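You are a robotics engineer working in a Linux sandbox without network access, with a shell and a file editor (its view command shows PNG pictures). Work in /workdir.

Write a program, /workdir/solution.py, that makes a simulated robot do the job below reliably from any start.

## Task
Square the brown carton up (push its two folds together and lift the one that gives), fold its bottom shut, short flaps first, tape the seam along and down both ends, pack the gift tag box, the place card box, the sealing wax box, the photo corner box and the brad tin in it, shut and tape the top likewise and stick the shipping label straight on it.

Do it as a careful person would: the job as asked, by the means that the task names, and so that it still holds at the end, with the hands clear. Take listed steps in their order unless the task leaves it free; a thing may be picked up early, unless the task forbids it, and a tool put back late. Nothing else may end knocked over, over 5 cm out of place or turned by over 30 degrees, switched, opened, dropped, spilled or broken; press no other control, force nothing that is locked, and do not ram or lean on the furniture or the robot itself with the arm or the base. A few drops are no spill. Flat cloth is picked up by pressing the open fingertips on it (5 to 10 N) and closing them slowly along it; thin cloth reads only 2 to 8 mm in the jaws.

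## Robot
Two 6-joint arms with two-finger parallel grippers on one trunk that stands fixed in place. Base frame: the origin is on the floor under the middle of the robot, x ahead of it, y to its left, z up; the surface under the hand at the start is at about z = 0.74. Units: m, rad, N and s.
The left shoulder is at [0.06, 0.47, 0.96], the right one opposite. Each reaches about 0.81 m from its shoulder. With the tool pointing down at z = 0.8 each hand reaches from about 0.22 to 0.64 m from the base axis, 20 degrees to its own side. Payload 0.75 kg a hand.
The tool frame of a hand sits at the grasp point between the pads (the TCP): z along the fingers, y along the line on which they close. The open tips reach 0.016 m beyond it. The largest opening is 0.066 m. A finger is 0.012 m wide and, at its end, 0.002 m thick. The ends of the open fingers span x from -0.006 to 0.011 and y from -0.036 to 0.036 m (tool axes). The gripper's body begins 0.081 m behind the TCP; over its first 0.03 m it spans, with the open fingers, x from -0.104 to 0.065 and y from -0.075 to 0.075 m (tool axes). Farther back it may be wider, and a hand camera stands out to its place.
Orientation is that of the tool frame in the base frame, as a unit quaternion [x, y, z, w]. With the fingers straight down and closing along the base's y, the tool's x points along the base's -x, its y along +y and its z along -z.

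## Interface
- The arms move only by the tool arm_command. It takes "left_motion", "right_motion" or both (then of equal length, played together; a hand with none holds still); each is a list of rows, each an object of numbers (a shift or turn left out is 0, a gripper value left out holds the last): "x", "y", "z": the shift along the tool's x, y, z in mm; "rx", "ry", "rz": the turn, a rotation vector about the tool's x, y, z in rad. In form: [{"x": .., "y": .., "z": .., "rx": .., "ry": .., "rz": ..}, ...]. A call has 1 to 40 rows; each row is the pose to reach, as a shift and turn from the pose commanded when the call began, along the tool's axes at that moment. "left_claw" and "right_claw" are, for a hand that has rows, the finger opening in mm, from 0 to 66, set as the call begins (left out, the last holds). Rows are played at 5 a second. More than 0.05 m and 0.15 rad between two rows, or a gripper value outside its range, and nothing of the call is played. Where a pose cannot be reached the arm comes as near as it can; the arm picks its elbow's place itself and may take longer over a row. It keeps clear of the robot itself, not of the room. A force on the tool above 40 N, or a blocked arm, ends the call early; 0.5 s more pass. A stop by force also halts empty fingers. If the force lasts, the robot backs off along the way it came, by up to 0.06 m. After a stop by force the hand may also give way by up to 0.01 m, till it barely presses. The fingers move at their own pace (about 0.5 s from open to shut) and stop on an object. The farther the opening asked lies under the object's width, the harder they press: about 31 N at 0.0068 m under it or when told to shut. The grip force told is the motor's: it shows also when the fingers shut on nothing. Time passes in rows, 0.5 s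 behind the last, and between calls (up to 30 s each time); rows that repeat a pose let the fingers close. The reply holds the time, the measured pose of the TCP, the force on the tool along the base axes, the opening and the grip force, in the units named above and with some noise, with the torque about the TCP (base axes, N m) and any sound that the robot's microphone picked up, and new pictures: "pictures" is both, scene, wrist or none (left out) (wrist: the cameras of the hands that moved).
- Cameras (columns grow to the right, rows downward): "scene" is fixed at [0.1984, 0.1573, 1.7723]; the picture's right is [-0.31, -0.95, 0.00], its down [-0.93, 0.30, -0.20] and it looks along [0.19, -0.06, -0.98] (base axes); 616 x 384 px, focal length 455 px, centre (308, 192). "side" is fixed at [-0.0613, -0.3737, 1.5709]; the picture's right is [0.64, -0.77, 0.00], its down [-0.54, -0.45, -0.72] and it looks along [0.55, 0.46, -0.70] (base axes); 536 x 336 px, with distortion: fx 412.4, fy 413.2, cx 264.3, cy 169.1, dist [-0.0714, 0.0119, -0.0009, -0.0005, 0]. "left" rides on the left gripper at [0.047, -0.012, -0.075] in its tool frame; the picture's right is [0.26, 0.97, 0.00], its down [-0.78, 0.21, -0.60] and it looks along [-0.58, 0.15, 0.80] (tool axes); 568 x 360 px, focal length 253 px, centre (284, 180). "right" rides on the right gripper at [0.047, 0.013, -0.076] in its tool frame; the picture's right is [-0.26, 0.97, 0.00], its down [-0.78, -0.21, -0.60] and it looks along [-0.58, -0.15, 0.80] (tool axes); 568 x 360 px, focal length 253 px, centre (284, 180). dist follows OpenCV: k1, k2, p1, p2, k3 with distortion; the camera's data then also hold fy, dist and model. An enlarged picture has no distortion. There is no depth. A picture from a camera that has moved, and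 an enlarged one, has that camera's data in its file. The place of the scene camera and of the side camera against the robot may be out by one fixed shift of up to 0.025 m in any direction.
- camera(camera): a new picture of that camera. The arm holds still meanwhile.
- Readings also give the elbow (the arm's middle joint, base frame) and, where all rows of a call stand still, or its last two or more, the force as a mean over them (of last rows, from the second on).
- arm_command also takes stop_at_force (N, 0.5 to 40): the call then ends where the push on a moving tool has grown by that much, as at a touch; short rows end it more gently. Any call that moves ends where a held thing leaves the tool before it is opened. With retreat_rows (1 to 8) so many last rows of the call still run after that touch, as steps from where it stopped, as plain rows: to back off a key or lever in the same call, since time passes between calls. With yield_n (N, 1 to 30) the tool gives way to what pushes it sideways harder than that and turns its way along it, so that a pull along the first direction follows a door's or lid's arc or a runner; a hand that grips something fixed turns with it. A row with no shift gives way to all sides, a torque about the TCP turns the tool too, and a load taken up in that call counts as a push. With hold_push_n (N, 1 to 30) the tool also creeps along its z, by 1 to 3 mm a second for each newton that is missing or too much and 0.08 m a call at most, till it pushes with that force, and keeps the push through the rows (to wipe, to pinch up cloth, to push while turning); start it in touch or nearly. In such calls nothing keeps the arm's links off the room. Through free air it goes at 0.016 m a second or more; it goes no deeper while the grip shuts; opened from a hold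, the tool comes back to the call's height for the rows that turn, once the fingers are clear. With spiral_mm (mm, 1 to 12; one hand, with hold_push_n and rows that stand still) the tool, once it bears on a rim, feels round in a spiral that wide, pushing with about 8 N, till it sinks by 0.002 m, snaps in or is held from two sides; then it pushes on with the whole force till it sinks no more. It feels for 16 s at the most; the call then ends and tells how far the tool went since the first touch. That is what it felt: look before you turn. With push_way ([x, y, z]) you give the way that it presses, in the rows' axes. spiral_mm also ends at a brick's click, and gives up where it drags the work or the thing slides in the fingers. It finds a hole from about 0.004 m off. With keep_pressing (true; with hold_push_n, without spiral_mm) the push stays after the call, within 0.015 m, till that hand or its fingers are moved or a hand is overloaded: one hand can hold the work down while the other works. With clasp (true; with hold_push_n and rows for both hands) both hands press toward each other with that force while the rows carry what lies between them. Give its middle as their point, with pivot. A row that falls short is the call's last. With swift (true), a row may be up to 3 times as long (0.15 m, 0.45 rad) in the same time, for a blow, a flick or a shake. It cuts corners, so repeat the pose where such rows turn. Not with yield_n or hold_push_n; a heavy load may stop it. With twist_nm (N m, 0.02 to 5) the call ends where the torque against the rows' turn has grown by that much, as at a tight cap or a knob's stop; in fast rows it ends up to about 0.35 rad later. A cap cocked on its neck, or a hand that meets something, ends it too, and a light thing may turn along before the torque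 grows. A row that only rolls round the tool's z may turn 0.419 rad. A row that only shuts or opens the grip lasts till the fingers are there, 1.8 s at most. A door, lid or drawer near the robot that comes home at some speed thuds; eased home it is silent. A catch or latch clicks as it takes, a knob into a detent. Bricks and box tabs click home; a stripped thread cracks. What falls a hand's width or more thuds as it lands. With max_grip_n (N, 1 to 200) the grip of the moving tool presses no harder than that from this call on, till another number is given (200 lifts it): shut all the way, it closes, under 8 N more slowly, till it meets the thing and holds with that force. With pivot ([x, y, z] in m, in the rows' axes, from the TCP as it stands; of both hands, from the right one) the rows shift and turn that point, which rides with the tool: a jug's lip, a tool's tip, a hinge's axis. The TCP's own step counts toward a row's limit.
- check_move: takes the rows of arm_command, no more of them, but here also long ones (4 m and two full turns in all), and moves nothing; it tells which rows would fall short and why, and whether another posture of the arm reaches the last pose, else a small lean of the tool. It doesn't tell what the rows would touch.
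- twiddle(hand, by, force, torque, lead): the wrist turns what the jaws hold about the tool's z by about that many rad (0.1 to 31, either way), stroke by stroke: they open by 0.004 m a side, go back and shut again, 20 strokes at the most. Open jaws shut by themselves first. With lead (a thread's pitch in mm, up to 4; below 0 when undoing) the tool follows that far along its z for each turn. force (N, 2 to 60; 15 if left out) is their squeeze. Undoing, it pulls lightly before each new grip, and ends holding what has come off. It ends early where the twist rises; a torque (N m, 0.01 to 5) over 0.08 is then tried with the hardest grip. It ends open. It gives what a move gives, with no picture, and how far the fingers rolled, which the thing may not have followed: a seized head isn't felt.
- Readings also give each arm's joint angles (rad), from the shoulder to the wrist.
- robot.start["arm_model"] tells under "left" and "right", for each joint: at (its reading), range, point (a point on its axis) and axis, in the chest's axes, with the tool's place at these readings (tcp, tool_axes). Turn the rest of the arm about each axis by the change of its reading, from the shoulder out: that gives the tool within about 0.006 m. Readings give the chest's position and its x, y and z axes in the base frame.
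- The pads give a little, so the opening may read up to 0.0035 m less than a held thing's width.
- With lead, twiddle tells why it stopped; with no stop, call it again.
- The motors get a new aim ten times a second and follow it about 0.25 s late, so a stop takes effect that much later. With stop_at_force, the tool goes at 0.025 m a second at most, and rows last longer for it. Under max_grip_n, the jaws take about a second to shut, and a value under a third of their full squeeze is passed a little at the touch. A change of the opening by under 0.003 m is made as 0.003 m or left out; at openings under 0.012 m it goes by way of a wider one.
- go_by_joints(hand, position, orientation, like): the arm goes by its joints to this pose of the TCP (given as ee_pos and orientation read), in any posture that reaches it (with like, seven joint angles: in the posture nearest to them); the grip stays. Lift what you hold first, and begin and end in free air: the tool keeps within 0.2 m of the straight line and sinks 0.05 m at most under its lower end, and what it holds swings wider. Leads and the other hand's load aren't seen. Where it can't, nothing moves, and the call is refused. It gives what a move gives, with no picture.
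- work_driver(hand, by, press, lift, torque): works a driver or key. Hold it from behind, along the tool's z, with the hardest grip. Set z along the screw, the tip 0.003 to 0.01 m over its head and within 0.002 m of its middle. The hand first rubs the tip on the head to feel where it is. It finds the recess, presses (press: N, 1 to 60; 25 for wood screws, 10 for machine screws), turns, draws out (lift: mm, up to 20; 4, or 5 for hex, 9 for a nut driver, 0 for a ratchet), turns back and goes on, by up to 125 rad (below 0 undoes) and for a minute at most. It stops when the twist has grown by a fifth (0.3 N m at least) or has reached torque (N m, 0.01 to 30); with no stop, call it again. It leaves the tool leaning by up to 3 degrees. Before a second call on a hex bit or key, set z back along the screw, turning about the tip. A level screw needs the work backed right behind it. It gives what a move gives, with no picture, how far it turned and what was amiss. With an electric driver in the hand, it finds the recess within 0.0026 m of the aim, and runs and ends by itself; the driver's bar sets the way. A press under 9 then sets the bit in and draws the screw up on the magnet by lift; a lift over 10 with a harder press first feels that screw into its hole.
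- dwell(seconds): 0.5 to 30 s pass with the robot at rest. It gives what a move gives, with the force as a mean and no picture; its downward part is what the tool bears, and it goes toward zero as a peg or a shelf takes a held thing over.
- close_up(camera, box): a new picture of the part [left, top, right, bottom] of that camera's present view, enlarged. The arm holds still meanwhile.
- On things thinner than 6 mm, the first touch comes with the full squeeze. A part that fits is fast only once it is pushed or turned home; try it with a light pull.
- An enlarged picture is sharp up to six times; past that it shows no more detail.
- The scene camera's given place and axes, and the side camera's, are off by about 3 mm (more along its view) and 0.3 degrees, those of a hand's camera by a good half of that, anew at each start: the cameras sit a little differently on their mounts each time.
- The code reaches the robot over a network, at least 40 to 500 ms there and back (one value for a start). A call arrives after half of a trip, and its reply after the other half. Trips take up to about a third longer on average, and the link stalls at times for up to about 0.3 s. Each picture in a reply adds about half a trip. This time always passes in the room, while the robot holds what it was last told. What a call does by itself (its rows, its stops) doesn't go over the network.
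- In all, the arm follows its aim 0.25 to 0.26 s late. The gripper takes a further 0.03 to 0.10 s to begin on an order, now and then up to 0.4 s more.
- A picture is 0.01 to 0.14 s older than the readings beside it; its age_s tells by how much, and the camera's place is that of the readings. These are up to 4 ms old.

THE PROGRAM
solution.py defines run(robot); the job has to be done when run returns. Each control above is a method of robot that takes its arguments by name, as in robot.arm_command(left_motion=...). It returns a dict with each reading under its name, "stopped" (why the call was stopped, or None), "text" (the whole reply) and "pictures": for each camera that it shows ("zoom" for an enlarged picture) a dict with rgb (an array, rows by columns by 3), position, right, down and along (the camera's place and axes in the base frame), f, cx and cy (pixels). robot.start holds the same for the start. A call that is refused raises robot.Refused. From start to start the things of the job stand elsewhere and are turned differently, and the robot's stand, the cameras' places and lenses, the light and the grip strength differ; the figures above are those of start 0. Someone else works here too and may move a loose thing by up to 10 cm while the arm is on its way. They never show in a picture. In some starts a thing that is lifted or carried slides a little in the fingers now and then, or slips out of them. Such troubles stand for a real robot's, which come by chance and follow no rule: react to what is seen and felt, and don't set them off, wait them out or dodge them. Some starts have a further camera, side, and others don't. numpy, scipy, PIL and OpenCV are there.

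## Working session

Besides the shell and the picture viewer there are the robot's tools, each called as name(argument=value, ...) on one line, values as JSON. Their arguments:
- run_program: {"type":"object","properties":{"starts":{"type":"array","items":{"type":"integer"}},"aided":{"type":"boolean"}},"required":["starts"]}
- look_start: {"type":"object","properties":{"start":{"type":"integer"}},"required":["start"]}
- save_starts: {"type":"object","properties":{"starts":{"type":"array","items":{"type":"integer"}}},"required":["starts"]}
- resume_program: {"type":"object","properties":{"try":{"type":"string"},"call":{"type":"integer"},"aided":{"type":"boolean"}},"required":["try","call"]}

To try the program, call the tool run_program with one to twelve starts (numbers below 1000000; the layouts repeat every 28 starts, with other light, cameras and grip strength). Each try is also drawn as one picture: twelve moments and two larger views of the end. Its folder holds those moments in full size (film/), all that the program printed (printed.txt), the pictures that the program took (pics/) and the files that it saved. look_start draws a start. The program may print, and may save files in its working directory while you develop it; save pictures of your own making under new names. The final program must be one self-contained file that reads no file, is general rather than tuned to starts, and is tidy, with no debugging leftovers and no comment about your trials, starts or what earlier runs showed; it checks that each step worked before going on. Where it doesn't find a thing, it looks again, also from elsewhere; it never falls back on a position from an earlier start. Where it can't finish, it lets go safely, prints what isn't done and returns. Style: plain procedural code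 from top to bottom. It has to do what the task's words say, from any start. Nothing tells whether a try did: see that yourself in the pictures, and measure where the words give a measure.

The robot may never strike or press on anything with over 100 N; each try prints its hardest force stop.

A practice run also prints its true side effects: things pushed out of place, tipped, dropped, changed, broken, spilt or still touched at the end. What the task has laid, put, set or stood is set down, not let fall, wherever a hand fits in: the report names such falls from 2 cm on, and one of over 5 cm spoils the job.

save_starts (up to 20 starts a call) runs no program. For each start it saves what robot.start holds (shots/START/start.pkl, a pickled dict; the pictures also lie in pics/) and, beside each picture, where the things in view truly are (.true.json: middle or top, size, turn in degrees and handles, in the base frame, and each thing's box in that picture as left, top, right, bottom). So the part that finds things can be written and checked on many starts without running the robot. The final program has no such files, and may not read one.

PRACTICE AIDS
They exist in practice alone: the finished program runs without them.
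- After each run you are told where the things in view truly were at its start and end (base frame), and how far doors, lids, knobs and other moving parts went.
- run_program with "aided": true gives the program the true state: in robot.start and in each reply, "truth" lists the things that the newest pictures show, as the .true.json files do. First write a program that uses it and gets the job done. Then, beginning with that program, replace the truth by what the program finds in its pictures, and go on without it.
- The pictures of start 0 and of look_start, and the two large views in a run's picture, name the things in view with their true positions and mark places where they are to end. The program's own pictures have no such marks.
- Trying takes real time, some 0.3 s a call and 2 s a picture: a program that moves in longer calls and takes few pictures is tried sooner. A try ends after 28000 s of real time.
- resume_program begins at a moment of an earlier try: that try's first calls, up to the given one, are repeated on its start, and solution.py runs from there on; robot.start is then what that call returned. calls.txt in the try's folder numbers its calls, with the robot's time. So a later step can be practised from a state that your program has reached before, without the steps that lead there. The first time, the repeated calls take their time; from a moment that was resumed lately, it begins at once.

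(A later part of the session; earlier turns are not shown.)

run_program(starts=[92,93,96,97,100,101,102,103,104,105,113,114])

```text
start 92: the program ran to its end; ended at 1767 s after 1242 calls; force stops 0; side effects: none; picture: runs/151_start92/film.png
truly, at the start (base frame, m): brown carton middle [0.48, 0.19, 0.742], turned -90.0 degrees; gift tag box middle [0.57, 0.49, 0.759], turned -93.0 degrees; brown carton inside top [0.438, 0.19, 0.818], turned -90.0 degrees; place card box middle [0.57, 0.4, 0.76], turned -87.0 degrees; sealing wax box middle [0.435, 0.49, 0.757], turned -87.0 degrees; photo corner box middle [0.46, 0.4, 0.758], turned -93.0 degrees; brad tin middle [0.38, 0.4, 0.756], turned -90.0 degrees; shipping label middle [0.464, -0.325, 0.815], turned -90.0 degrees; brown carton back bottom flap middle [0.394, 0.04, 0.751], turned to 0.0 degrees (shut 90.0, open 0.0); brown carton back wall middle [0.48, 0.04, 0.751], turned to 178.0 degrees (shut 90.0, open 0.0); brown carton front bottom flap middle [0.394, 0.19, 0.742], turned to 0.0 degrees (shut 90.0, open 0.0); brown carton left bottom flap middle [0.398, 0.225, 0.748], turned to 0.0 degrees (shut 90.0, open 0.0); brown carton left wall middle [0.48, 0.225, 0.748], turned to 2.0 degrees (shut 90.0, open 0.0); brown carton back top flap middle [0.567, 0.04, 0.751], turned to 0.0 degrees (shut 90.0, open 0.0); blue tape gun middle [0.496, -0.165, 0.769], turned 0.0 degrees; order tray middle [0.485, 0.445, 0.745], turned -90.0 degrees
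truly, at the end (base frame, m): brown carton middle [0.37, 0.159, 0.79], turned 90.0 degrees; gift tag box middle [0.551, 0.17, 0.754], turned -180.0 degrees; brown carton inside top [0.447, 0.159, 0.748], turned 90.0 degrees; place card box middle [0.57, 0.4, 0.76], turned -87.0 degrees; sealing wax box middle [0.458, 0.189, 0.758], turned -90.0 degrees; photo corner box middle [0.46, 0.4, 0.758], turned -93.0 degrees; brad tin middle [0.38, 0.4, 0.756], turned -90.0 degrees; shipping label middle [0.464, -0.325, 0.815], turned -90.0 degrees; order tray middle [0.485, 0.445, 0.745], turned -90.0 degrees
truly, parts that move: brown carton back bottom flap turns from 90 (shut) to 0 (open) degrees: 0 at the start, -1.5 to 90.6 on the way, 90.2 at the end; brown carton back wall turns from 90 (shut) to 0 (open) degrees: 178 at the start, 54.9 to 178 on the way, 92.6 at the end; brown carton front bottom flap turns from 90 (shut) to 0 (open) degrees: 0 at the start, -1.4 to 90.5 on the way, 90.3 at the end; brown carton left bottom flap turns from 90 (shut) to 0 (open) degrees: 0 at the start, 0 to 161.9 on the way, 91.3 at the end; brown carton left wall turns from 90 (shut) to 0 (open) degrees: 2 at the start, 2 to 125.1 on the way, 87.4 at the end; brown carton back top flap turns from 90 (shut) to 0 (open) degrees: 0 at the start, -0.2 to 2.1 on the way, 1.5 at the end; brown carton front top flap turns from 90 (shut) to 0 (open) degrees: 0 at the start, 0 to 1.4 on the way, -0 at the end; brown carton left top flap turns from 90 (shut) to 0 (open) degrees: 0 at the start, 0 to 0 on the way, -0 at the end
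FAILED pack pack Failed the place card box could not be packed ['pack:2352']
FAILED pack pack Failed the place card box could not be packed ['pack:2352']
FAILED pack pack Failed the place card box could not be packed ['pack:2352']
FAILED pack pack Failed the place card box could not be packed ['pack:2352']
FAILED pack pack Failed the place card box could not be packed ['pack:2352']
FAILED pack pack Failed the place card box could not be packed ['pack:2352']

start 93: the program ran to its end; ended at 1562 s after 857 calls; force stops 0; side effects: none; picture: runs/151_start93/film.png
truly, at the start (base frame, m): brown carton middle [0.45, 0.025, 0.742], turned -93.0 degrees; gift tag box middle [0.577, 0.337, 0.759], turned -92.0 degrees; brown carton inside top [0.408, 0.027, 0.818], turned -93.0 degrees; place card box middle [0.579, 0.247, 0.76], turned -86.0 degrees; sealing wax box middle [0.442, 0.334, 0.757], turned -86.0 degrees; photo corner box middle [0.469, 0.245, 0.758], turned -92.0 degrees; brad tin middle [0.389, 0.244, 0.756], turned -89.0 degrees; shipping label middle [0.456, -0.488, 0.815], turned -110.0 degrees; brown carton back bottom flap middle [0.356, -0.12, 0.751], turned to 0.0 degrees (shut 90.0, open 0.0); brown carton front bottom flap middle [0.364, 0.029, 0.742], turned to 0.0 degrees (shut 90.0, open 0.0); brown carton left bottom flap middle [0.37, 0.064, 0.748], turned to 0.0 degrees (shut 90.0, open 0.0); brown carton back wall middle [0.442, -0.125, 0.751], turned to 178.0 degrees (shut 90.0, open 0.0); brown carton left wall middle [0.452, 0.06, 0.748], turned to 2.0 degrees (shut 90.0, open 0.0); brown carton right wall middle [0.44, -0.16, 0.744], turned to 2.0 degrees (shut 90.0, open 0.0); brown carton back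 top flap middle [0.528, -0.13, 0.751], turned to 0.0 degrees (shut 90.0, open 0.0); brown carton front top flap middle [0.536, 0.02, 0.742], turned to 0.0 degrees (shut 90.0, open 0.0)
truly, at the end (base frame, m): brown carton middle [0.439, 0.053, 0.79], turned -45.0 degrees; gift tag box middle [0.361, 0.01, 0.76], turned 136.0 degrees; brown carton inside top [0.384, -0.002, 0.748], turned -45.0 degrees; place card box middle [0.38, -0.006, 0.787], turned 138.0 degrees; sealing wax box middle [0.395, -0.032, 0.758], turned 137.0 degrees; photo corner box middle [0.401, 0.009, 0.815], turned 137.0 degrees; brad tin middle [0.363, -0.032, 0.813], turned 139.0 degrees; shipping label middle [0.374, -0.015, 0.84], turned -135.0 degrees; label feeder middle [0.481, -0.497, 0.777], turned -110.0 degrees
truly, parts that move: brown carton back bottom flap turns from 90 (shut) to 0 (open) degrees: 0 at the start, -1.4 to 90.6 on the way, 90 at the end; brown carton front bottom flap turns from 90 (shut) to 0 (open) degrees: 0 at the start, -1.4 to 90.6 on the way, 90 at the end; brown carton left bottom flap turns from 90 (shut) to 0 (open) degrees: 0 at the start, 0 to 157.4 on the way, 89.7 at the end; brown carton back wall turns from 90 (shut) to 0 (open) degrees: 178 at the start, 54.9 to 178 on the way, 92.6 at the end; brown carton left wall turns from 90 (shut) to 0 (open) degrees: 2 at the start, 2 to 125.1 on the way, 87.4 at the end; brown carton right wall turns from 90 (shut) to 0 (open) degrees: 2 at the start, 2 to 125.1 on the way, 87.4 at the end; brown carton back top flap turns from 90 (shut) to 0 (open) degrees: 0 at the start, -1.6 to 90.4 on the way, 90.4 at the end; brown carton front top flap turns from 90 (shut) to 0 (open) degrees: 0 at the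 start, -1.5 to 90.4 on the way, 90.4 at the end
DONE []

start 96: the program ran to its end; ended at 1278 s after 817 calls; force stops 0; side effects: none; picture: runs/151_start96/film.png
truly, at the start (base frame, m): brown carton middle [0.443, 0.088, 0.742], turned -105.0 degrees; gift tag box middle [0.519, 0.372, 0.759], turned -93.0 degrees; brown carton inside top [0.403, 0.099, 0.818], turned -105.0 degrees; place card box middle [0.519, 0.282, 0.76], turned -87.0 degrees; sealing wax box middle [0.384, 0.373, 0.757], turned -87.0 degrees; photo corner box middle [0.409, 0.283, 0.758], turned -93.0 degrees; brad tin middle [0.329, 0.283, 0.756], turned -90.0 degrees; shipping label middle [0.341, -0.435, 0.815], turned -102.0 degrees; brown carton back bottom flap middle [0.32, -0.033, 0.751], turned to 0.0 degrees (shut 90.0, open 0.0); order tray middle [0.434, 0.327, 0.745], turned -90.0 degrees; brown carton back wall middle [0.404, -0.056, 0.751], turned to 178.0 degrees (shut 90.0, open 0.0); brown carton back top flap middle [0.487, -0.079, 0.751], turned to 0.0 degrees (shut 90.0, open 0.0); brown carton front bottom flap middle [0.36, 0.111, 0.742], turned to 0.0 degrees (shut 90.0, open 0.0); brown carton left bottom flap middle [0.373, 0.144, 0.748], turned to 0.0 degrees (shut 90.0, open 0.0); brown carton left wall middle [0.452, 0.122, 0.748], turned to 2.0 degrees (shut 90.0, open 0.0); brown carton front top flap middle [0.526, 0.065, 0.742], turned to 0.0 degrees (shut 90.0, open 0.0)
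truly, at the end (base frame, m): brown carton middle [0.418, 0.09, 0.79], turned -40.0 degrees; gift tag box middle [0.356, 0.022, 0.757], turned 139.0 degrees; brown carton inside top [0.368, 0.031, 0.748], turned -40.0 degrees; place card box middle [0.365, 0.023, 0.786], turned 141.0 degrees; sealing wax box middle [0.399, -0.007, 0.759], turned 139.0 degrees; photo corner box middle [0.382, 0.047, 0.814], turned 141.0 degrees; brad tin middle [0.348, 0.002, 0.812], turned 140.0 degrees; shipping label middle [0.361, 0.014, 0.84], turned -132.0 degrees; label feeder middle [0.366, -0.441, 0.777], turned -102.0 degrees
truly, parts that move: brown carton back bottom flap turns from 90 (shut) to 0 (open) degrees: 0 at the start, -1.5 to 90.5 on the way, 90 at the end; brown carton back wall turns from 90 (shut) to 0 (open) degrees: 178 at the start, 55 to 178 on the way, 92.6 at the end; brown carton back top flap turns from 90 (shut) to 0 (open) degrees: 0 at the start, -1.7 to 90.4 on the way, 90.4 at the end; brown carton front bottom flap turns from 90 (shut) to 0 (open) degrees: 0 at the start, -1.4 to 90.4 on the way, 90 at the end; brown carton left bottom flap turns from 90 (shut) to 0 (open) degrees: 0 at the start, 0 to 160.5 on the way, 89.7 at the end; brown carton left wall turns from 90 (shut) to 0 (open) degrees: 2 at the start, 2 to 125 on the way, 87.4 at the end; brown carton front top flap turns from 90 (shut) to 0 (open) degrees: 0 at the start, -0.5 to 90.5 on the way, 90.5 at the end; brown carton left top flap turns from 90 (shut) to 0 (open) degrees: 0 at the start, 0 to 167.7 on the way, 97.6 at the end
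DONE []

start 97: the program ran to its end; ended at 1491 s after 844 calls; force stops 0; side effects: none; picture: runs/151_start97/film.png
truly, at the start (base frame, m): brown carton middle [0.48, 0.09, 0.742], turned -90.0 degrees; gift tag box middle [0.57, 0.39, 0.759], turned -93.0 degrees; brown carton inside top [0.438, 0.09, 0.818], turned -90.0 degrees; place card box middle [0.57, 0.3, 0.76], turned -87.0 degrees; sealing wax box middle [0.435, 0.39, 0.757], turned -87.0 degrees; photo corner box middle [0.46, 0.3, 0.758], turned -93.0 degrees; brad tin middle [0.38, 0.3, 0.756], turned -90.0 degrees; shipping label middle [0.464, -0.425, 0.815], turned -90.0 degrees; brown carton back bottom flap middle [0.394, -0.06, 0.751], turned to 0.0 degrees (shut 90.0, open 0.0); order tray middle [0.485, 0.345, 0.745], turned -90.0 degrees; brown carton back wall middle [0.481, -0.06, 0.751], turned to 178.0 degrees (shut 90.0, open 0.0); brown carton front bottom flap middle [0.394, 0.09, 0.742], turned to 0.0 degrees (shut 90.0, open 0.0); brown carton left bottom flap middle [0.398, 0.125, 0.748], turned to 0.0 degrees (shut 90.0, open 0.0); brown carton left wall middle [0.48, 0.125, 0.748], turned to 2.0 degrees (shut 90.0, open 0.0); brown carton back top flap middle [0.567, -0.06, 0.751], turned to 0.0 degrees (shut 90.0, open 0.0); brown carton front top flap middle [0.567, 0.09, 0.742], turned to 0.0 degrees (shut 90.0, open 0.0)
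truly, at the end (base frame, m): brown carton middle [0.441, 0.045, 0.79], turned -47.0 degrees; gift tag box middle [0.368, -0.016, 0.759], turned 132.0 degrees; brown carton inside top [0.385, -0.007, 0.748], turned -47.0 degrees; place card box middle [0.383, -0.012, 0.788], turned 137.0 degrees; sealing wax box middle [0.411, -0.046, 0.759], turned 138.0 degrees; photo corner box middle [0.408, -0.001, 0.815], turned 133.0 degrees; brad tin middle [0.368, -0.037, 0.813], turned 133.0 degrees; shipping label middle [0.372, -0.019, 0.84], turned -137.0 degrees; label feeder middle [0.49, -0.425, 0.777], turned -90.0 degrees
truly, parts that move: brown carton back bottom flap turns from 90 (shut) to 0 (open) degrees: 0 at the start, -1.5 to 90.5 on the way, 90 at the end; brown carton back wall turns from 90 (shut) to 0 (open) degrees: 178 at the start, 55.2 to 178 on the way, 92.6 at the end; brown carton front bottom flap turns from 90 (shut) to 0 (open) degrees: 0 at the start, -1.4 to 90.4 on the way, 90 at the end; brown carton left bottom flap turns from 90 (shut) to 0 (open) degrees: 0 at the start, 0 to 158.5 on the way, 89.7 at the end; brown carton left wall turns from 90 (shut) to 0 (open) degrees: 2 at the start, 2 to 124.8 on the way, 87.4 at the end; brown carton back top flap turns from 90 (shut) to 0 (open) degrees: 0 at the start, -2 to 90.4 on the way, 90.4 at the end; brown carton front top flap turns from 90 (shut) to 0 (open) degrees: 0 at the start, -0.2 to 90.4 on the way, 90.3 at the end; brown carton left top flap turns from 90 (shut) to 0 (open) degrees: 0 at the start, 0 to 159.9 on the way, 90.7 at the end
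DONE []

start 100: the program ran to its end; ended at 1632 s after 946 calls; force stops 0; side effects: none; picture: runs/151_start100/film.png
truly, at the start (base frame, m): brown carton middle [0.471, 0.147, 0.742], turned -109.0 degrees; gift tag box middle [0.514, 0.437, 0.759], turned -91.0 degrees; brown carton inside top [0.431, 0.16, 0.818], turned -109.0 degrees; place card box middle [0.517, 0.347, 0.76], turned -85.0 degrees; sealing wax box middle [0.379, 0.432, 0.757], turned -85.0 degrees; photo corner box middle [0.407, 0.343, 0.758], turned -91.0 degrees; brad tin middle [0.327, 0.34, 0.756], turned -88.0 degrees; shipping label middle [0.396, -0.366, 0.815], turned -87.0 degrees; order tray middle [0.431, 0.389, 0.745], turned -88.0 degrees; brown carton back bottom flap middle [0.341, 0.032, 0.751], turned to 0.0 degrees (shut 90.0, open 0.0); brown carton right bottom flap middle [0.333, -0.002, 0.744], turned to -0.0 degrees (shut 90.0, open 0.0); brown carton back wall middle [0.423, 0.005, 0.751], turned to 178.0 degrees (shut 90.0, open 0.0); brown carton right wall middle [0.411, -0.029, 0.744], turned to 2.0 degrees (shut 90.0, open 0.0); brown carton left bottom flap middle [0.404, 0.206, 0.748], turned to 0.0 degrees (shut 90.0, open 0.0); brown carton back top flap middle [0.504, -0.023, 0.751], turned to 0.0 degrees (shut 90.0, open 0.0); brown carton front bottom flap middle [0.389, 0.174, 0.742], turned to 0.0 degrees (shut 90.0, open 0.0)
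truly, at the end (base frame, m): brown carton middle [0.423, 0.118, 0.79], turned -48.0 degrees; gift tag box middle [0.341, 0.071, 0.76], turned 134.0 degrees; brown carton inside top [0.366, 0.066, 0.748], turned -48.0 degrees; place card box middle [0.362, 0.063, 0.787], turned 135.0 degrees; sealing wax box middle [0.378, 0.038, 0.758], turned 134.0 degrees; photo corner box middle [0.385, 0.08, 0.815], turned 133.0 degrees; brad tin middle [0.345, 0.041, 0.813], turned 135.0 degrees; shipping label middle [0.356, 0.056, 0.84], turned -136.0 degrees; label feeder middle [0.421, -0.364, 0.777], turned -87.0 degrees
truly, parts that move: brown carton back bottom flap turns from 90 (shut) to 0 (open) degrees: 0 at the start, -1.5 to 90.5 on the way, 90 at the end; brown carton right bottom flap turns from 90 (shut) to 0 (open) degrees: -0 at the start, -0 to 166 on the way, 89.7 at the end; brown carton back wall turns from 90 (shut) to 0 (open) degrees: 178 at the start, 53.6 to 178 on the way, 92.6 at the end; brown carton right wall turns from 90 (shut) to 0 (open) degrees: 2 at the start, 2 to 126.4 on the way, 87.4 at the end; brown carton left bottom flap turns from 90 (shut) to 0 (open) degrees: 0 at the start, 0 to 160.7 on the way, 89.7 at the end; brown carton back top flap turns from 90 (shut) to 0 (open) degrees: 0 at the start, -1.5 to 90.5 on the way, 90.4 at the end; brown carton front bottom flap turns from 90 (shut) to 0 (open) degrees: 0 at the start, -1.4 to 90.4 on the way, 90 at the end; brown carton left wall turns from 90 (shut) to 0 (open) degrees: 2 at the start, 2 to 126.4 on the way, 87.4 at the end
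DONE []

start 101: the program ran to its end; ended at 1359 s after 849 calls; force stops 0; side effects: none; picture: runs/151_start101/film.png
truly, at the start (base frame, m): brown carton middle [0.487, 0.052, 0.742], turned -121.0 degrees; gift tag box middle [0.566, 0.382, 0.759], turned -91.0 degrees; brown carton inside top [0.451, 0.074, 0.818], turned -121.0 degrees; place card box middle [0.569, 0.292, 0.76], turned -85.0 degrees; sealing wax box middle [0.431, 0.377, 0.757], turned -85.0 degrees; photo corner box middle [0.459, 0.288, 0.758], turned -91.0 degrees; brad tin middle [0.379, 0.285, 0.756], turned -88.0 degrees; shipping label middle [0.474, -0.436, 0.815], turned -90.0 degrees; order tray middle [0.482, 0.334, 0.745], turned -88.0 degrees; brown carton back bottom flap middle [0.336, -0.032, 0.751], turned to 0.0 degrees (shut 90.0, open 0.0); brown carton back wall middle [0.41, -0.076, 0.751], turned to 178.0 degrees (shut 90.0, open 0.0); brown carton back top flap middle [0.484, -0.121, 0.751], turned to 0.0 degrees (shut 90.0, open 0.0); brown carton front bottom flap middle [0.413, 0.097, 0.742], turned to 0.0 degrees (shut 90.0, open 0.0); brown carton left bottom flap middle [0.434, 0.125, 0.748], turned to 0.0 degrees (shut 90.0, open 0.0); brown carton left wall middle [0.505, 0.082, 0.748], turned to 2.0 degrees (shut 90.0, open 0.0); brown carton front top flap middle [0.561, 0.008, 0.742], turned to 0.0 degrees (shut 90.0, open 0.0)
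truly, at the end (base frame, m): brown carton middle [0.439, 0.045, 0.79], turned -42.0 degrees; gift tag box middle [0.362, -0.012, 0.76], turned 141.0 degrees; brown carton inside top [0.387, -0.012, 0.748], turned -42.0 degrees; place card box middle [0.386, -0.015, 0.787], turned 141.0 degrees; sealing wax box middle [0.402, -0.041, 0.758], turned 140.0 degrees; photo corner box middle [0.404, -0.001, 0.815], turned 140.0 degrees; brad tin middle [0.371, -0.047, 0.812], turned 143.0 degrees; shipping label middle [0.378, -0.021, 0.84], turned -131.0 degrees; label feeder middle [0.5, -0.436, 0.777], turned -90.0 degrees
truly, parts that move: brown carton back bottom flap turns from 90 (shut) to 0 (open) degrees: 0 at the start, -1.5 to 90.4 on the way, 90 at the end; brown carton back wall turns from 90 (shut) to 0 (open) degrees: 178 at the start, 57.6 to 178 on the way, 92.6 at the end; brown carton back top flap turns from 90 (shut) to 0 (open) degrees: 0 at the start, -1.7 to 90.4 on the way, 90.3 at the end; brown carton front bottom flap turns from 90 (shut) to 0 (open) degrees: 0 at the start, -1.4 to 90.4 on the way, 90 at the end; brown carton left bottom flap turns from 90 (shut) to 0 (open) degrees: 0 at the start, 0 to 160.7 on the way, 89.7 at the end; brown carton left wall turns from 90 (shut) to 0 (open) degrees: 2 at the start, 2 to 122.4 on the way, 87.4 at the end; brown carton front top flap turns from 90 (shut) to 0 (open) degrees: 0 at the start, -0.4 to 90.4 on the way, 90.3 at the end; brown carton left top flap turns from 90 (shut) to 0 (open) degrees: 0 at the start, 0 to 158.8 on the way, 91.5 at the end
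FAILED lay_strip lay_strip Failed the tape gun has slid in the hand ['lay_strip:2166', 'pick_gun:1924', 'check_grip:1837']
FAILED lay_strip4 lay_strip Failed the tape gun has slid in the hand ['lay_strip:2166', 'pick_gun:1924', 'check_grip:1837']
DONE []

start 102: the program ran to its end; ended at 1514 s after 843 calls; force stops 1, the hardest at 40 N; side effects: none; picture: runs/151_start102/film.png
truly, at the start (base frame, m): brown carton middle [0.419, 0.069, 0.742], turned -113.0 degrees; gift tag box middle [0.343, 0.289, 0.759], turned 85.0 degrees; brown carton inside top [0.38, 0.085, 0.818], turned -113.0 degrees; place card box middle [0.347, 0.379, 0.76], turned 91.0 degrees; sealing wax box middle [0.478, 0.284, 0.757], turned 91.0 degrees; photo corner box middle [0.456, 0.375, 0.758], turned 85.0 degrees; brad tin middle [0.536, 0.372, 0.756], turned 88.0 degrees; shipping label middle [0.39, -0.417, 0.815], turned -109.0 degrees; brown carton back wall middle [0.361, -0.07, 0.751], turned to 178.0 degrees (shut 90.0, open 0.0); brown carton back bottom flap middle [0.281, -0.037, 0.751], turned to 0.0 degrees (shut 90.0, open 0.0); brown carton back top flap middle [0.441, -0.103, 0.751], turned to 0.0 degrees (shut 90.0, open 0.0); brown carton front bottom flap middle [0.339, 0.102, 0.742], turned to 0.0 degrees (shut 90.0, open 0.0); brown carton left wall middle [0.432, 0.101, 0.748], turned to 2.0 degrees (shut 90.0, open 0.0); brown carton front top flap middle [0.498, 0.035, 0.742], turned to 0.0 degrees (shut 90.0, open 0.0); brown carton left bottom flap middle [0.356, 0.133, 0.748], turned to 0.0 degrees (shut 90.0, open 0.0); brown carton left top flap middle [0.508, 0.069, 0.748], turned to 0.0 degrees (shut 90.0, open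 0.0)
truly, at the end (base frame, m): brown carton middle [0.433, 0.113, 0.79], turned -45.0 degrees; gift tag box middle [0.356, 0.062, 0.76], turned -42.0 degrees; brown carton inside top [0.379, 0.059, 0.748], turned -45.0 degrees; place card box middle [0.378, 0.056, 0.787], turned -42.0 degrees; sealing wax box middle [0.392, 0.028, 0.758], turned -43.0 degrees; photo corner box middle [0.397, 0.072, 0.815], turned -41.0 degrees; brad tin middle [0.359, 0.027, 0.813], turned -46.0 degrees; shipping label middle [0.367, 0.048, 0.84], turned -134.0 degrees; label feeder middle [0.415, -0.425, 0.777], turned -109.0 degrees
truly, parts that move: brown carton back wall turns from 90 (shut) to 0 (open) degrees: 178 at the start, 55.4 to 178 on the way, 92.6 at the end; brown carton back bottom flap turns from 90 (shut) to 0 (open) degrees: 0 at the start, -1.5 to 90.6 on the way, 90 at the end; brown carton back top flap turns from 90 (shut) to 0 (open) degrees: 0 at the start, -2.2 to 90.4 on the way, 90.4 at the end; brown carton front bottom flap turns from 90 (shut) to 0 (open) degrees: 0 at the start, -1.4 to 90.4 on the way, 90 at the end; brown carton left wall turns from 90 (shut) to 0 (open) degrees: 2 at the start, 2 to 124.6 on the way, 87.4 at the end; brown carton front top flap turns from 90 (shut) to 0 (open) degrees: 0 at the start, 0 to 90.4 on the way, 90.4 at the end; brown carton left bottom flap turns from 90 (shut) to 0 (open) degrees: 0 at the start, 0 to 160 on the way, 89.7 at the end; brown carton left top flap turns from 90 (shut) to 0 (open) degrees: 0 at the start, 0 to 159.4 on the way, 92.6 at the end
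FAILED stick_label stick_label Failed the right arm found no way ['stick_label:2459', 'peel_label:2402', 'settle:2609', 'settle:519', 'play:2570', 'play:403', 'carry_on:420', 'hop:343']
FAILED stick_label stick_label Failed stopped (right hand): the force on the tool passed its limit at 40 N (the readin ['stick_label:2461', 'lay_label:2439', 'park:560', 'travel:377', 'hop:351']
DONE []

start 103: the program ran to its end; ended at 1642 s after 921 calls; force stops 0; side effects: none; picture: runs/151_start103/film.png
truly, at the start (base frame, m): brown carton middle [0.495, -0.027, 0.742], turned -82.0 degrees; gift tag box middle [0.62, 0.29, 0.759], turned -93.0 degrees; brown carton inside top [0.453, -0.033, 0.818], turned -82.0 degrees; place card box middle [0.62, 0.2, 0.76], turned -87.0 degrees; sealing wax box middle [0.485, 0.29, 0.757], turned -87.0 degrees; photo corner box middle [0.51, 0.2, 0.758], turned -93.0 degrees; brad tin middle [0.43, 0.2, 0.756], turned -90.0 degrees; shipping label middle [0.486, -0.547, 0.815], turned -97.0 degrees; brown carton front bottom flap middle [0.409, -0.039, 0.742], turned to 0.0 degrees (shut 90.0, open 0.0); brown carton left bottom flap middle [0.408, -0.004, 0.748], turned to 0.0 degrees (shut 90.0, open 0.0); brown carton back bottom flap middle [0.43, -0.187, 0.751], turned to 0.0 degrees (shut 90.0, open 0.0); brown carton left wall middle [0.49, 0.008, 0.748], turned to 2.0 degrees (shut 90.0, open 0.0); brown carton back wall middle [0.516, -0.175, 0.751], turned to 178.0 degrees (shut 90.0, open 0.0); brown carton left top flap middle [0.571, 0.02, 0.748], turned to 0.0 degrees (shut 90.0, open 0.0); brown carton front top flap middle [0.58, -0.015, 0.742], turned to 0.0 degrees (shut 90.0, open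 0.0); brown carton back top flap middle [0.601, -0.163, 0.751], turned to 0.0 degrees (shut 90.0, open 0.0)
truly, at the end (base frame, m): brown carton middle [0.463, 0.031, 0.79], turned -49.0 degrees; gift tag box middle [0.379, -0.018, 0.76], turned 133.0 degrees; brown carton inside top [0.405, -0.019, 0.748], turned -49.0 degrees; place card box middle [0.399, -0.026, 0.787], turned 134.0 degrees; sealing wax box middle [0.419, -0.049, 0.758], turned 132.0 degrees; photo corner box middle [0.428, -0.007, 0.815], turned 132.0 degrees; brad tin middle [0.393, -0.048, 0.812], turned -157.0 degrees; shipping label middle [0.395, -0.03, 0.84], turned -139.0 degrees; label feeder middle [0.512, -0.55, 0.777], turned -97.0 degrees
truly, parts that move: brown carton front bottom flap turns from 90 (shut) to 0 (open) degrees: 0 at the start, -1.4 to 90.7 on the way, 90 at the end; brown carton left bottom flap turns from 90 (shut) to 0 (open) degrees: 0 at the start, 0 to 160.1 on the way, 89.7 at the end; brown carton back bottom flap turns from 90 (shut) to 0 (open) degrees: 0 at the start, -1.4 to 90.7 on the way, 90 at the end; brown carton left wall turns from 90 (shut) to 0 (open) degrees: 2 at the start, 2 to 124.7 on the way, 87.4 at the end; brown carton back wall turns from 90 (shut) to 0 (open) degrees: 178 at the start, 55.3 to 178 on the way, 92.6 at the end; brown carton left top flap turns from 90 (shut) to 0 (open) degrees: 0 at the start, 0 to 160.1 on the way, 93.2 at the end; brown carton front top flap turns from 90 (shut) to 0 (open) degrees: 0 at the start, -1 to 90.4 on the way, 90.4 at the end; brown carton back top flap turns from 90 (shut) to 0 (open) degrees: 0 at the start, -2.7 to 90.4 on the way, 90.4 at the end
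FAILED pack pack Failed the left hand cannot reach [0.45 0.   0.97] ['pack:2347', 'pack_one:2319', 'approach:496']
DONE []

start 104: the program ran to its end; ended at 1329 s after 843 calls; force stops 0; side effects: none; picture: runs/151_start104/film.png
truly, at the start (base frame, m): brown carton middle [0.48, 0.044, 0.742], turned -101.0 degrees; gift tag box middle [0.565, 0.33, 0.759], turned -93.0 degrees; brown carton inside top [0.438, 0.051, 0.818], turned -101.0 degrees; place card box middle [0.565, 0.24, 0.76], turned -87.0 degrees; sealing wax box middle [0.43, 0.33, 0.757], turned -87.0 degrees; photo corner box middle [0.455, 0.24, 0.758], turned -93.0 degrees; brad tin middle [0.375, 0.24, 0.756], turned -90.0 degrees; shipping label middle [0.511, -0.457, 0.815], turned -91.0 degrees; order tray middle [0.48, 0.285, 0.745], turned -90.0 degrees; brown carton left bottom flap middle [0.405, 0.093, 0.748], turned to 0.0 degrees (shut 90.0, open 0.0); brown carton left wall middle [0.486, 0.078, 0.748], turned to 2.0 degrees (shut 90.0, open 0.0); brown carton back bottom flap middle [0.367, -0.088, 0.751], turned to 0.0 degrees (shut 90.0, open 0.0); brown carton front bottom flap middle [0.395, 0.06, 0.742], turned to 0.0 degrees (shut 90.0, open 0.0); brown carton left top flap middle [0.567, 0.063, 0.748], turned to 0.0 degrees (shut 90.0, open 0.0); brown carton back wall middle [0.452, -0.104, 0.751], turned to 178.0 degrees (shut 90.0, open 0.0); brown carton front top flap middle [0.564, 0.028, 0.742], turned to 0.0 degrees (shut 90.0, open 0.0)
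truly, at the end (base frame, m): gift tag box middle [0.365, 0.02, 0.76], turned 141.0 degrees; brown carton inside top [0.387, 0.02, 0.748], turned -42.0 degrees; place card box middle [0.386, 0.015, 0.787], turned 140.0 degrees; sealing wax box middle [0.404, -0.009, 0.758], turned 140.0 degrees; photo corner box middle [0.41, 0.034, 0.815], turned 139.0 degrees; brad tin middle [0.377, -0.009, 0.813], turned 143.0 degrees; shipping label middle [0.378, 0.004, 0.84], turned -133.0 degrees; label feeder middle [0.537, -0.458, 0.777], turned -91.0 degrees
truly, parts that move: brown carton left bottom flap turns from 90 (shut) to 0 (open) degrees: 0 at the start, 0 to 164.9 on the way, 89.7 at the end; brown carton left wall turns from 90 (shut) to 0 (open) degrees: 2 at the start, 2 to 124.3 on the way, 87.4 at the end; brown carton back bottom flap turns from 90 (shut) to 0 (open) degrees: 0 at the start, -1.5 to 90.5 on the way, 90 at the end; brown carton front bottom flap turns from 90 (shut) to 0 (open) degrees: 0 at the start, -1.4 to 90.4 on the way, 90 at the end; brown carton left top flap turns from 90 (shut) to 0 (open) degrees: 0 at the start, 0 to 163.5 on the way, 95.1 at the end; brown carton back wall turns from 90 (shut) to 0 (open) degrees: 178 at the start, 55.7 to 178 on the way, 92.6 at the end; brown carton front top flap turns from 90 (shut) to 0 (open) degrees: 0 at the start, -0.5 to 90.5 on the way, 90.4 at the end; brown carton back top flap turns from 90 (shut) to 0 (open) degrees: 0 at the start, -1.2 to 90.4 on the way, 90.4 at the end
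DONE []

start 105: the program ran to its end; ended at 1578 s after 862 calls; force stops 0; side effects: none; picture: runs/151_start105/film.png
truly, at the start (base frame, m): brown carton middle [0.433, 0.187, 0.742], turned -69.0 degrees; gift tag box middle [0.554, 0.481, 0.759], turned -90.0 degrees; brown carton inside top [0.394, 0.172, 0.818], turned -69.0 degrees; place card box middle [0.559, 0.391, 0.76], turned -84.0 degrees; sealing wax box middle [0.419, 0.474, 0.757], turned -84.0 degrees; photo corner box middle [0.449, 0.385, 0.758], turned -90.0 degrees; brad tin middle [0.369, 0.381, 0.756], turned -87.0 degrees; shipping label middle [0.509, -0.352, 0.815], turned -73.0 degrees; brown carton back bottom flap middle [0.407, 0.016, 0.751], turned to 0.0 degrees (shut 90.0, open 0.0); brown carton front bottom flap middle [0.352, 0.156, 0.742], turned to 0.0 degrees (shut 90.0, open 0.0); brown carton left bottom flap middle [0.343, 0.19, 0.748], turned to 0.0 degrees (shut 90.0, open 0.0); brown carton back wall middle [0.488, 0.048, 0.751], turned to 178.0 degrees (shut 90.0, open 0.0); brown carton left wall middle [0.42, 0.22, 0.748], turned to 2.0 degrees (shut 90.0, open 0.0); order tray middle [0.471, 0.432, 0.745], turned -87.0 degrees; brown carton left top flap middle [0.497, 0.25, 0.748], turned to 0.0 degrees (shut 90.0, open 0.0); brown carton back top flap middle [0.568, 0.079, 0.751], turned to 0.0 degrees (shut 90.0, open 0.0)
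truly, at the end (base frame, m): brown carton middle [0.424, 0.132, 0.79], turned -43.0 degrees; gift tag box middle [0.372, 0.102, 0.76], turned 144.0 degrees; brown carton inside top [0.372, 0.076, 0.748], turned -43.0 degrees; place card box middle [0.368, 0.077, 0.788], turned 137.0 degrees; sealing wax box middle [0.392, 0.045, 0.759], turned 137.0 degrees; photo corner box middle [0.39, 0.088, 0.815], turned 136.0 degrees; brad tin middle [0.354, 0.049, 0.813], turned 144.0 degrees; shipping label middle [0.363, 0.064, 0.84], turned -134.0 degrees
truly, parts that move: brown carton back bottom flap turns from 90 (shut) to 0 (open) degrees: 0 at the start, -1.4 to 90.6 on the way, 90 at the end; brown carton front bottom flap turns from 90 (shut) to 0 (open) degrees: 0 at the start, -1.4 to 90.5 on the way, 90 at the end; brown carton left bottom flap turns from 90 (shut) to 0 (open) degrees: 0 at the start, 0 to 158.9 on the way, 89.7 at the end; brown carton back wall turns from 90 (shut) to 0 (open) degrees: 178 at the start, 53.5 to 178 on the way, 92.6 at the end; brown carton left wall turns from 90 (shut) to 0 (open) degrees: 2 at the start, 2 to 126.6 on the way, 87.4 at the end; brown carton left top flap turns from 90 (shut) to 0 (open) degrees: 0 at the start, 0 to 162 on the way, 93.7 at the end; brown carton back top flap turns from 90 (shut) to 0 (open) degrees: 0 at the start, -1.5 to 90.4 on the way, 90.3 at the end; brown carton front top flap turns from 90 (shut) to 0 (open) degrees: 0 at the start, -0.3 to 90.4 on the way, 90.4 at the end
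FAILED lay_strip lay_strip Failed the tape gun has slid in the hand ['lay_strip:2166', 'pick_gun:1924', 'check_grip:1837']
DONE []

start 113: the program ran to its end; ended at 1413 s after 813 calls; force stops 0; side effects: ship label is still touched; picture: runs/151_start113/film.png
truly, at the start (base frame, m): brown carton middle [0.418, 0.033, 0.742], turned -77.0 degrees; gift tag box middle [0.518, 0.333, 0.759], turned -92.0 degrees; brown carton inside top [0.377, 0.023, 0.818], turned -77.0 degrees; place card box middle [0.52, 0.243, 0.76], turned -86.0 degrees; sealing wax box middle [0.383, 0.33, 0.757], turned -86.0 degrees; photo corner box middle [0.41, 0.241, 0.758], turned -92.0 degrees; brad tin middle [0.33, 0.239, 0.756], turned -89.0 degrees; shipping label middle [0.352, -0.47, 0.815], turned -78.0 degrees; brown carton back bottom flap middle [0.368, -0.133, 0.751], turned to 0.0 degrees (shut 90.0, open 0.0); brown carton back wall middle [0.452, -0.113, 0.751], turned to 178.0 degrees (shut 90.0, open 0.0); brown carton front bottom flap middle [0.334, 0.013, 0.742], turned to 0.0 degrees (shut 90.0, open 0.0); brown carton left bottom flap middle [0.33, 0.048, 0.748], turned to 0.0 degrees (shut 90.0, open 0.0); brown carton left wall middle [0.41, 0.067, 0.748], turned to 2.0 degrees (shut 90.0, open 0.0); brown carton back top flap middle [0.536, -0.094, 0.751], turned to 0.0 degrees (shut 90.0, open 0.0); blue tape gun middle [0.472, -0.293, 0.769], turned 1.0 degrees; brown carton front top flap middle [0.502, 0.052, 0.742], turned to 0.0 degrees (shut 90.0, open 0.0)
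truly, at the end (base frame, m): gift tag box middle [0.332, 0.002, 0.76], turned 144.0 degrees; brown carton inside top [0.36, 0.006, 0.748], turned -39.0 degrees; place card box middle [0.356, -0.001, 0.787], turned 143.0 degrees; sealing wax box middle [0.376, -0.023, 0.758], turned 143.0 degrees; photo corner box middle [0.375, 0.02, 0.815], turned 143.0 degrees; brad tin middle [0.344, -0.023, 0.813], turned 146.0 degrees; shipping label middle [0.246, -0.681, 0.965], turned 131.0 degrees; label feeder middle [0.377, -0.465, 0.777], turned -78.0 degrees; checked napkin middle [0.609, -0.634, 0.76], its own corners [[0.537, -0.585, 0.741], [0.578, -0.693, 0.741], [0.577, -0.67, 0.778], [0.665, -0.513, 0.743]], 22% lying open
truly, parts that move: brown carton back bottom flap turns from 90 (shut) to 0 (open) degrees: 0 at the start, -1.5 to 90.5 on the way, 90 at the end; brown carton back wall turns from 90 (shut) to 0 (open) degrees: 178 at the start, 55 to 178 on the way, 92.6 at the end; brown carton front bottom flap turns from 90 (shut) to 0 (open) degrees: 0 at the start, -1.4 to 90.4 on the way, 90 at the end; brown carton left bottom flap turns from 90 (shut) to 0 (open) degrees: 0 at the start, 0 to 164.7 on the way, 89.7 at the end; brown carton left wall turns from 90 (shut) to 0 (open) degrees: 2 at the start, 2 to 125 on the way, 87.4 at the end; brown carton back top flap turns from 90 (shut) to 0 (open) degrees: 0 at the start, -1.8 to 90.4 on the way, 90.3 at the end; brown carton front top flap turns from 90 (shut) to 0 (open) degrees: 0 at the start, -0.8 to 90.4 on the way, 90.4 at the end; brown carton left top flap turns from 90 (shut) to 0 (open) degrees: 0 at the start, 0 to 165.6 on the way, 94.6 at the end
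FAILED stick_label stick_label Failed the right arm found no way ['stick_label:2461', 'lay_label:2432', 'go:445', 'play:2570', 'play:403', 'carry_on:420', 'hop:343']
DONE ['the label does not seem to be straight on the carton']

start 114: the program ran to its end; ended at 1278 s after 804 calls; force stops 0; side effects: none; picture: runs/151_start114/film.png
truly, at the start (base frame, m): brown carton middle [0.413, 0.141, 0.742], turned -96.0 degrees; gift tag box middle [0.502, 0.438, 0.759], turned -91.0 degrees; brown carton inside top [0.371, 0.145, 0.818], turned -96.0 degrees; place card box middle [0.505, 0.348, 0.76], turned -85.0 degrees; sealing wax box middle [0.367, 0.433, 0.757], turned -85.0 degrees; photo corner box middle [0.396, 0.344, 0.758], turned -91.0 degrees; brad tin middle [0.316, 0.341, 0.756], turned -88.0 degrees; shipping label middle [0.409, -0.375, 0.815], turned -106.0 degrees; brown carton back bottom flap middle [0.312, 0.001, 0.751], turned to 0.0 degrees (shut 90.0, open 0.0); brown carton back wall middle [0.398, -0.008, 0.751], turned to 178.0 degrees (shut 90.0, open 0.0); brown carton right wall middle [0.394, -0.043, 0.744], turned to 2.0 degrees (shut 90.0, open 0.0); brown carton front bottom flap middle [0.327, 0.15, 0.742], turned to 0.0 degrees (shut 90.0, open 0.0); brown carton back top flap middle [0.484, -0.017, 0.751], turned to 0.0 degrees (shut 90.0, open 0.0); brown carton left bottom flap middle [0.334, 0.184, 0.748], turned to 0.0 degrees (shut 90.0, open 0.0); brown carton left wall middle [0.416, 0.176, 0.748], turned to 2.0 degrees (shut 90.0, open 0.0); blue tape gun middle [0.448, -0.198, 0.769], turned -2.0 degrees
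truly, at the end (base frame, m): brown carton middle [0.433, 0.122, 0.79], turned -48.0 degrees; gift tag box middle [0.351, 0.077, 0.76], turned 131.0 degrees; brown carton inside top [0.377, 0.07, 0.748], turned -48.0 degrees; place card box middle [0.374, 0.067, 0.787], turned 135.0 degrees; sealing wax box middle [0.387, 0.039, 0.758], turned 134.0 degrees; photo corner box middle [0.395, 0.083, 0.815], turned 134.0 degrees; brad tin middle [0.356, 0.043, 0.813], turned 138.0 degrees; shipping label middle [0.362, 0.053, 0.84], turned -139.0 degrees; label feeder middle [0.434, -0.382, 0.777], turned -106.0 degrees
truly, parts that move: brown carton back bottom flap turns from 90 (shut) to 0 (open) degrees: 0 at the start, -1.5 to 90.6 on the way, 90 at the end; brown carton back wall turns from 90 (shut) to 0 (open) degrees: 178 at the start, 53.6 to 178 on the way, 92.6 at the end; brown carton right wall turns from 90 (shut) to 0 (open) degrees: 2 at the start, 2 to 126.4 on the way, 87.4 at the end; brown carton front bottom flap turns from 90 (shut) to 0 (open) degrees: 0 at the start, -1.4 to 90.5 on the way, 90 at the end; brown carton back top flap turns from 90 (shut) to 0 (open) degrees: 0 at the start, -1.2 to 90.4 on the way, 90.4 at the end; brown carton left bottom flap turns from 90 (shut) to 0 (open) degrees: 0 at the start, 0 to 163.8 on the way, 89.7 at the end; brown carton left wall turns from 90 (shut) to 0 (open) degrees: 2 at the start, 2 to 126.4 on the way, 87.4 at the end; brown carton left top flap turns from 90 (shut) to 0 (open) degrees: 0 at the start, 0 to 166.9 on the way, 96.4 at the end
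DONE []
```

```bash
cd /workdir; sed -n '/MARK pack/,$p' runs/151_start92/log.txt | cut -c1-170 | head -70
```

```text
 629 MARK pack call 385 real 515
 629 gift tag box scene 92 [576 490] -3.0 m0.54
 629 gift tag box scene 93 [576 490] -3.5 m0.57
 633 gift tag box left 94 [576 490] -2.0 m0.52
 641 carton 95 upright [422 114] 89.5 [93 -1  0  2  5] m0.91 d [ 0 -1] 
 654 sealing wax box scene 96 [440 491] 3.0 m0.59
 654 sealing wax box scene 97 [440 491] 3.0 m0.57
 658 sealing wax box left 98 [439 491] 3.0 m0.63
 666 STOP arm_command stopped in row 6 (left hand): the held thing left the tool; the commanded p l [468 491 865] F[ 1  0 -1] r [ 265 -699 1011] F[ 3 -2  2]
 672 carton 99 upright [319 -55] 92.0 [93  0  0 -2  1] m0.65 d [-103 -168] 
 672 carton 100 upright [319 -54] 92.0 [92  0  1 -2  0] m0.67 d [0 1] 
 672 fits seali [101] l up 799/0.46 down 0/-0.00 side 0/-0.00  end 0/-0.00
 680 fits seali [103, 102] l up 4006/0.58 down -1154/-0.26 side -876/-0.35  end -1638/-0.53
 680 FOUND sealing wax box label up [ 462  493 -174]
 688 carton 104 upright [318 -54] 92.5 [92  0  1 -2  0] m0.65 d [-1  0] 
 706 carton 105 upright [450 163] 89.7 [94 -1  1  0  0] m0.89 d [-2 -4] 
 710 sealing wax box left 106 [460 492] -172.5 m0.64
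 719 carton 107 upright [452 163] 89.7 [94  0 -3  0  1] m0.88 d [1 0] 
 734 place card box scene 108 [575 402] 5.0 m0.39
 734 place card box scene 109 [576 401] 3.0 m0.56
 738 place card box left 110 [575 400] 3.5 m0.09
 738 place card box scene 111 [576 401] 5.0 m-0.05
 741 carton 112 upright [451 163] 89.7 [94  0  0 -1  0] m0.80 d [-1  0] 
 741 fits place [113] l up 761/0.34 down 0/0.00 side 0/0.00  end 0/0.00
 749 fits place [115, 114] l up 3917/0.51 down -3290/-0.50 side -2209/-0.41  end -2513/-0.60
 749 FOUND place card box label up [ 576  401 -176]
 754 place card box left 116 [575 400] -176.8 m0.07
 754 place card box scene 117 [576 400] -176.8 m-0.03
 756 carton 118 upright [450 163] 89.7 [94  0  1  0  0] m0.80 d [0 0] 
 756 fits place [119] l up 787/0.35 down 0/0.00 side 0/0.00  end 0/0.00
 764 fits place [121, 120] l up 3883/0.51 down -3300/-0.50 side -2106/-0.39  end -2500/-0.60
 764 FOUND place card box label up [ 576  401 -176]
 769 place card box left 122 [575 400] -176.8 m0.07
 769 place card box scene 123 [576 401] -177.5 m-0.02
 772 carton 124 upright [451 163] 89.7 [94  0  1  0  0] m0.80 d [0 0] 
 772 fits place [125] l up 783/0.35 down 0/0.00 side 0/0.00  end 0/0.00
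 780 fits place [127, 126] l up 4025/0.53 down -3219/-0.49 side -2138/-0.40  end -2453/-0.60
 780 FOUND place card box label up [ 576  401 -177]
 785 place card box left 128 [575 400] -176.8 m0.06
 785 place card box scene 129 [577 401] -176.5 m-0.04
 787 carton 130 upright [451 162] 89.7 [94  0  0 -1  0] m0.79 d [ 0 -1] 
 787 fits place [131] l up 778/0.35 down 0/0.00 side 0/0.00  end 0/0.00
 795 fits place [133, 132] l up 3804/0.50 down -3293/-0.50 side -2158/-0.39  end -2518/-0.60
 795 FOUND place card box label up [ 576  401 -176]
 800 place card box left 134 [575 400] -176.8 m0.06
 800 place card box scene 135 [576 401] -177.5 m-0.01
 803 carton 136 upright [451 163] 89.7 [94  0  1  0  0] m0.80 d [0 1] 
 803 fits place [137] l up 786/0.35 down 0/0.00 side 0/0.00  end 0/0.00
 811 fits place [139, 138] l up 3982/0.52 down -3249/-0.49 side -2150/-0.40  end -2491/-0.60
 811 FOUND place card box label up [ 576  401 -177]
 816 place card box left 140 [575 400] -176.8 m0.09
 816 place card box scene 141 [577 401] -176.5 m-0.04
 818 carton 142 upright [451 163] 89.7 [94  0  1  0  0] m0.80 d [0 0] 
 818 fits place [143] l up 773/0.34 down 0/0.00 side 0/0.00  end 0/0.00
 827 fits place [145, 144] l up 3870/0.51 down -3225/-0.49 side -2111/-0.39  end -2485/-0.60
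 827 FOUND place card box label up [ 576  402 -176]
 832 place card box left 146 [575 400] -176.5 m0.08
 832 place card box scene 147 [576 401] -175.8 m-0.03
 835 carton 148 upright [451 163] 89.7 [94  0  1  0  0] m0.80 d [0 0] 
 835 fits place [149] l up 741/0.33 down 0/0.00 side 0/0.00  end 0/0.00
 843 fits place [151, 150] l up 3876/0.51 down -3340/-0.50 side -2166/-0.40  end -2492/-0.60
 843 FOUND place card box label up [ 576  401 -178]
 848 place card box left 152 [575 399] -175.8 m0.09
 848 place card box scene 153 [575 401] -175.8 m-0.03
 850 carton 154 upright [451 162] 89.7 [94  0  0 -1  0] m0.79 d [ 0 -1] 
 850 fits place [155] l up 779/0.35 down 0/0.00 side 0/0.00  end 0/0.00
 859 fits place [157, 156] l up 3837/0.51 down -3300/-0.50 side -2177/-0.39  end -2471/-0.59
 859 FOUND place card box label up [ 576  401 -176]
 864 place card box left 158 [575 400] -176.5 m0.08
 864 place card box scene 159 [576 401] -177.5 m-0.01
```

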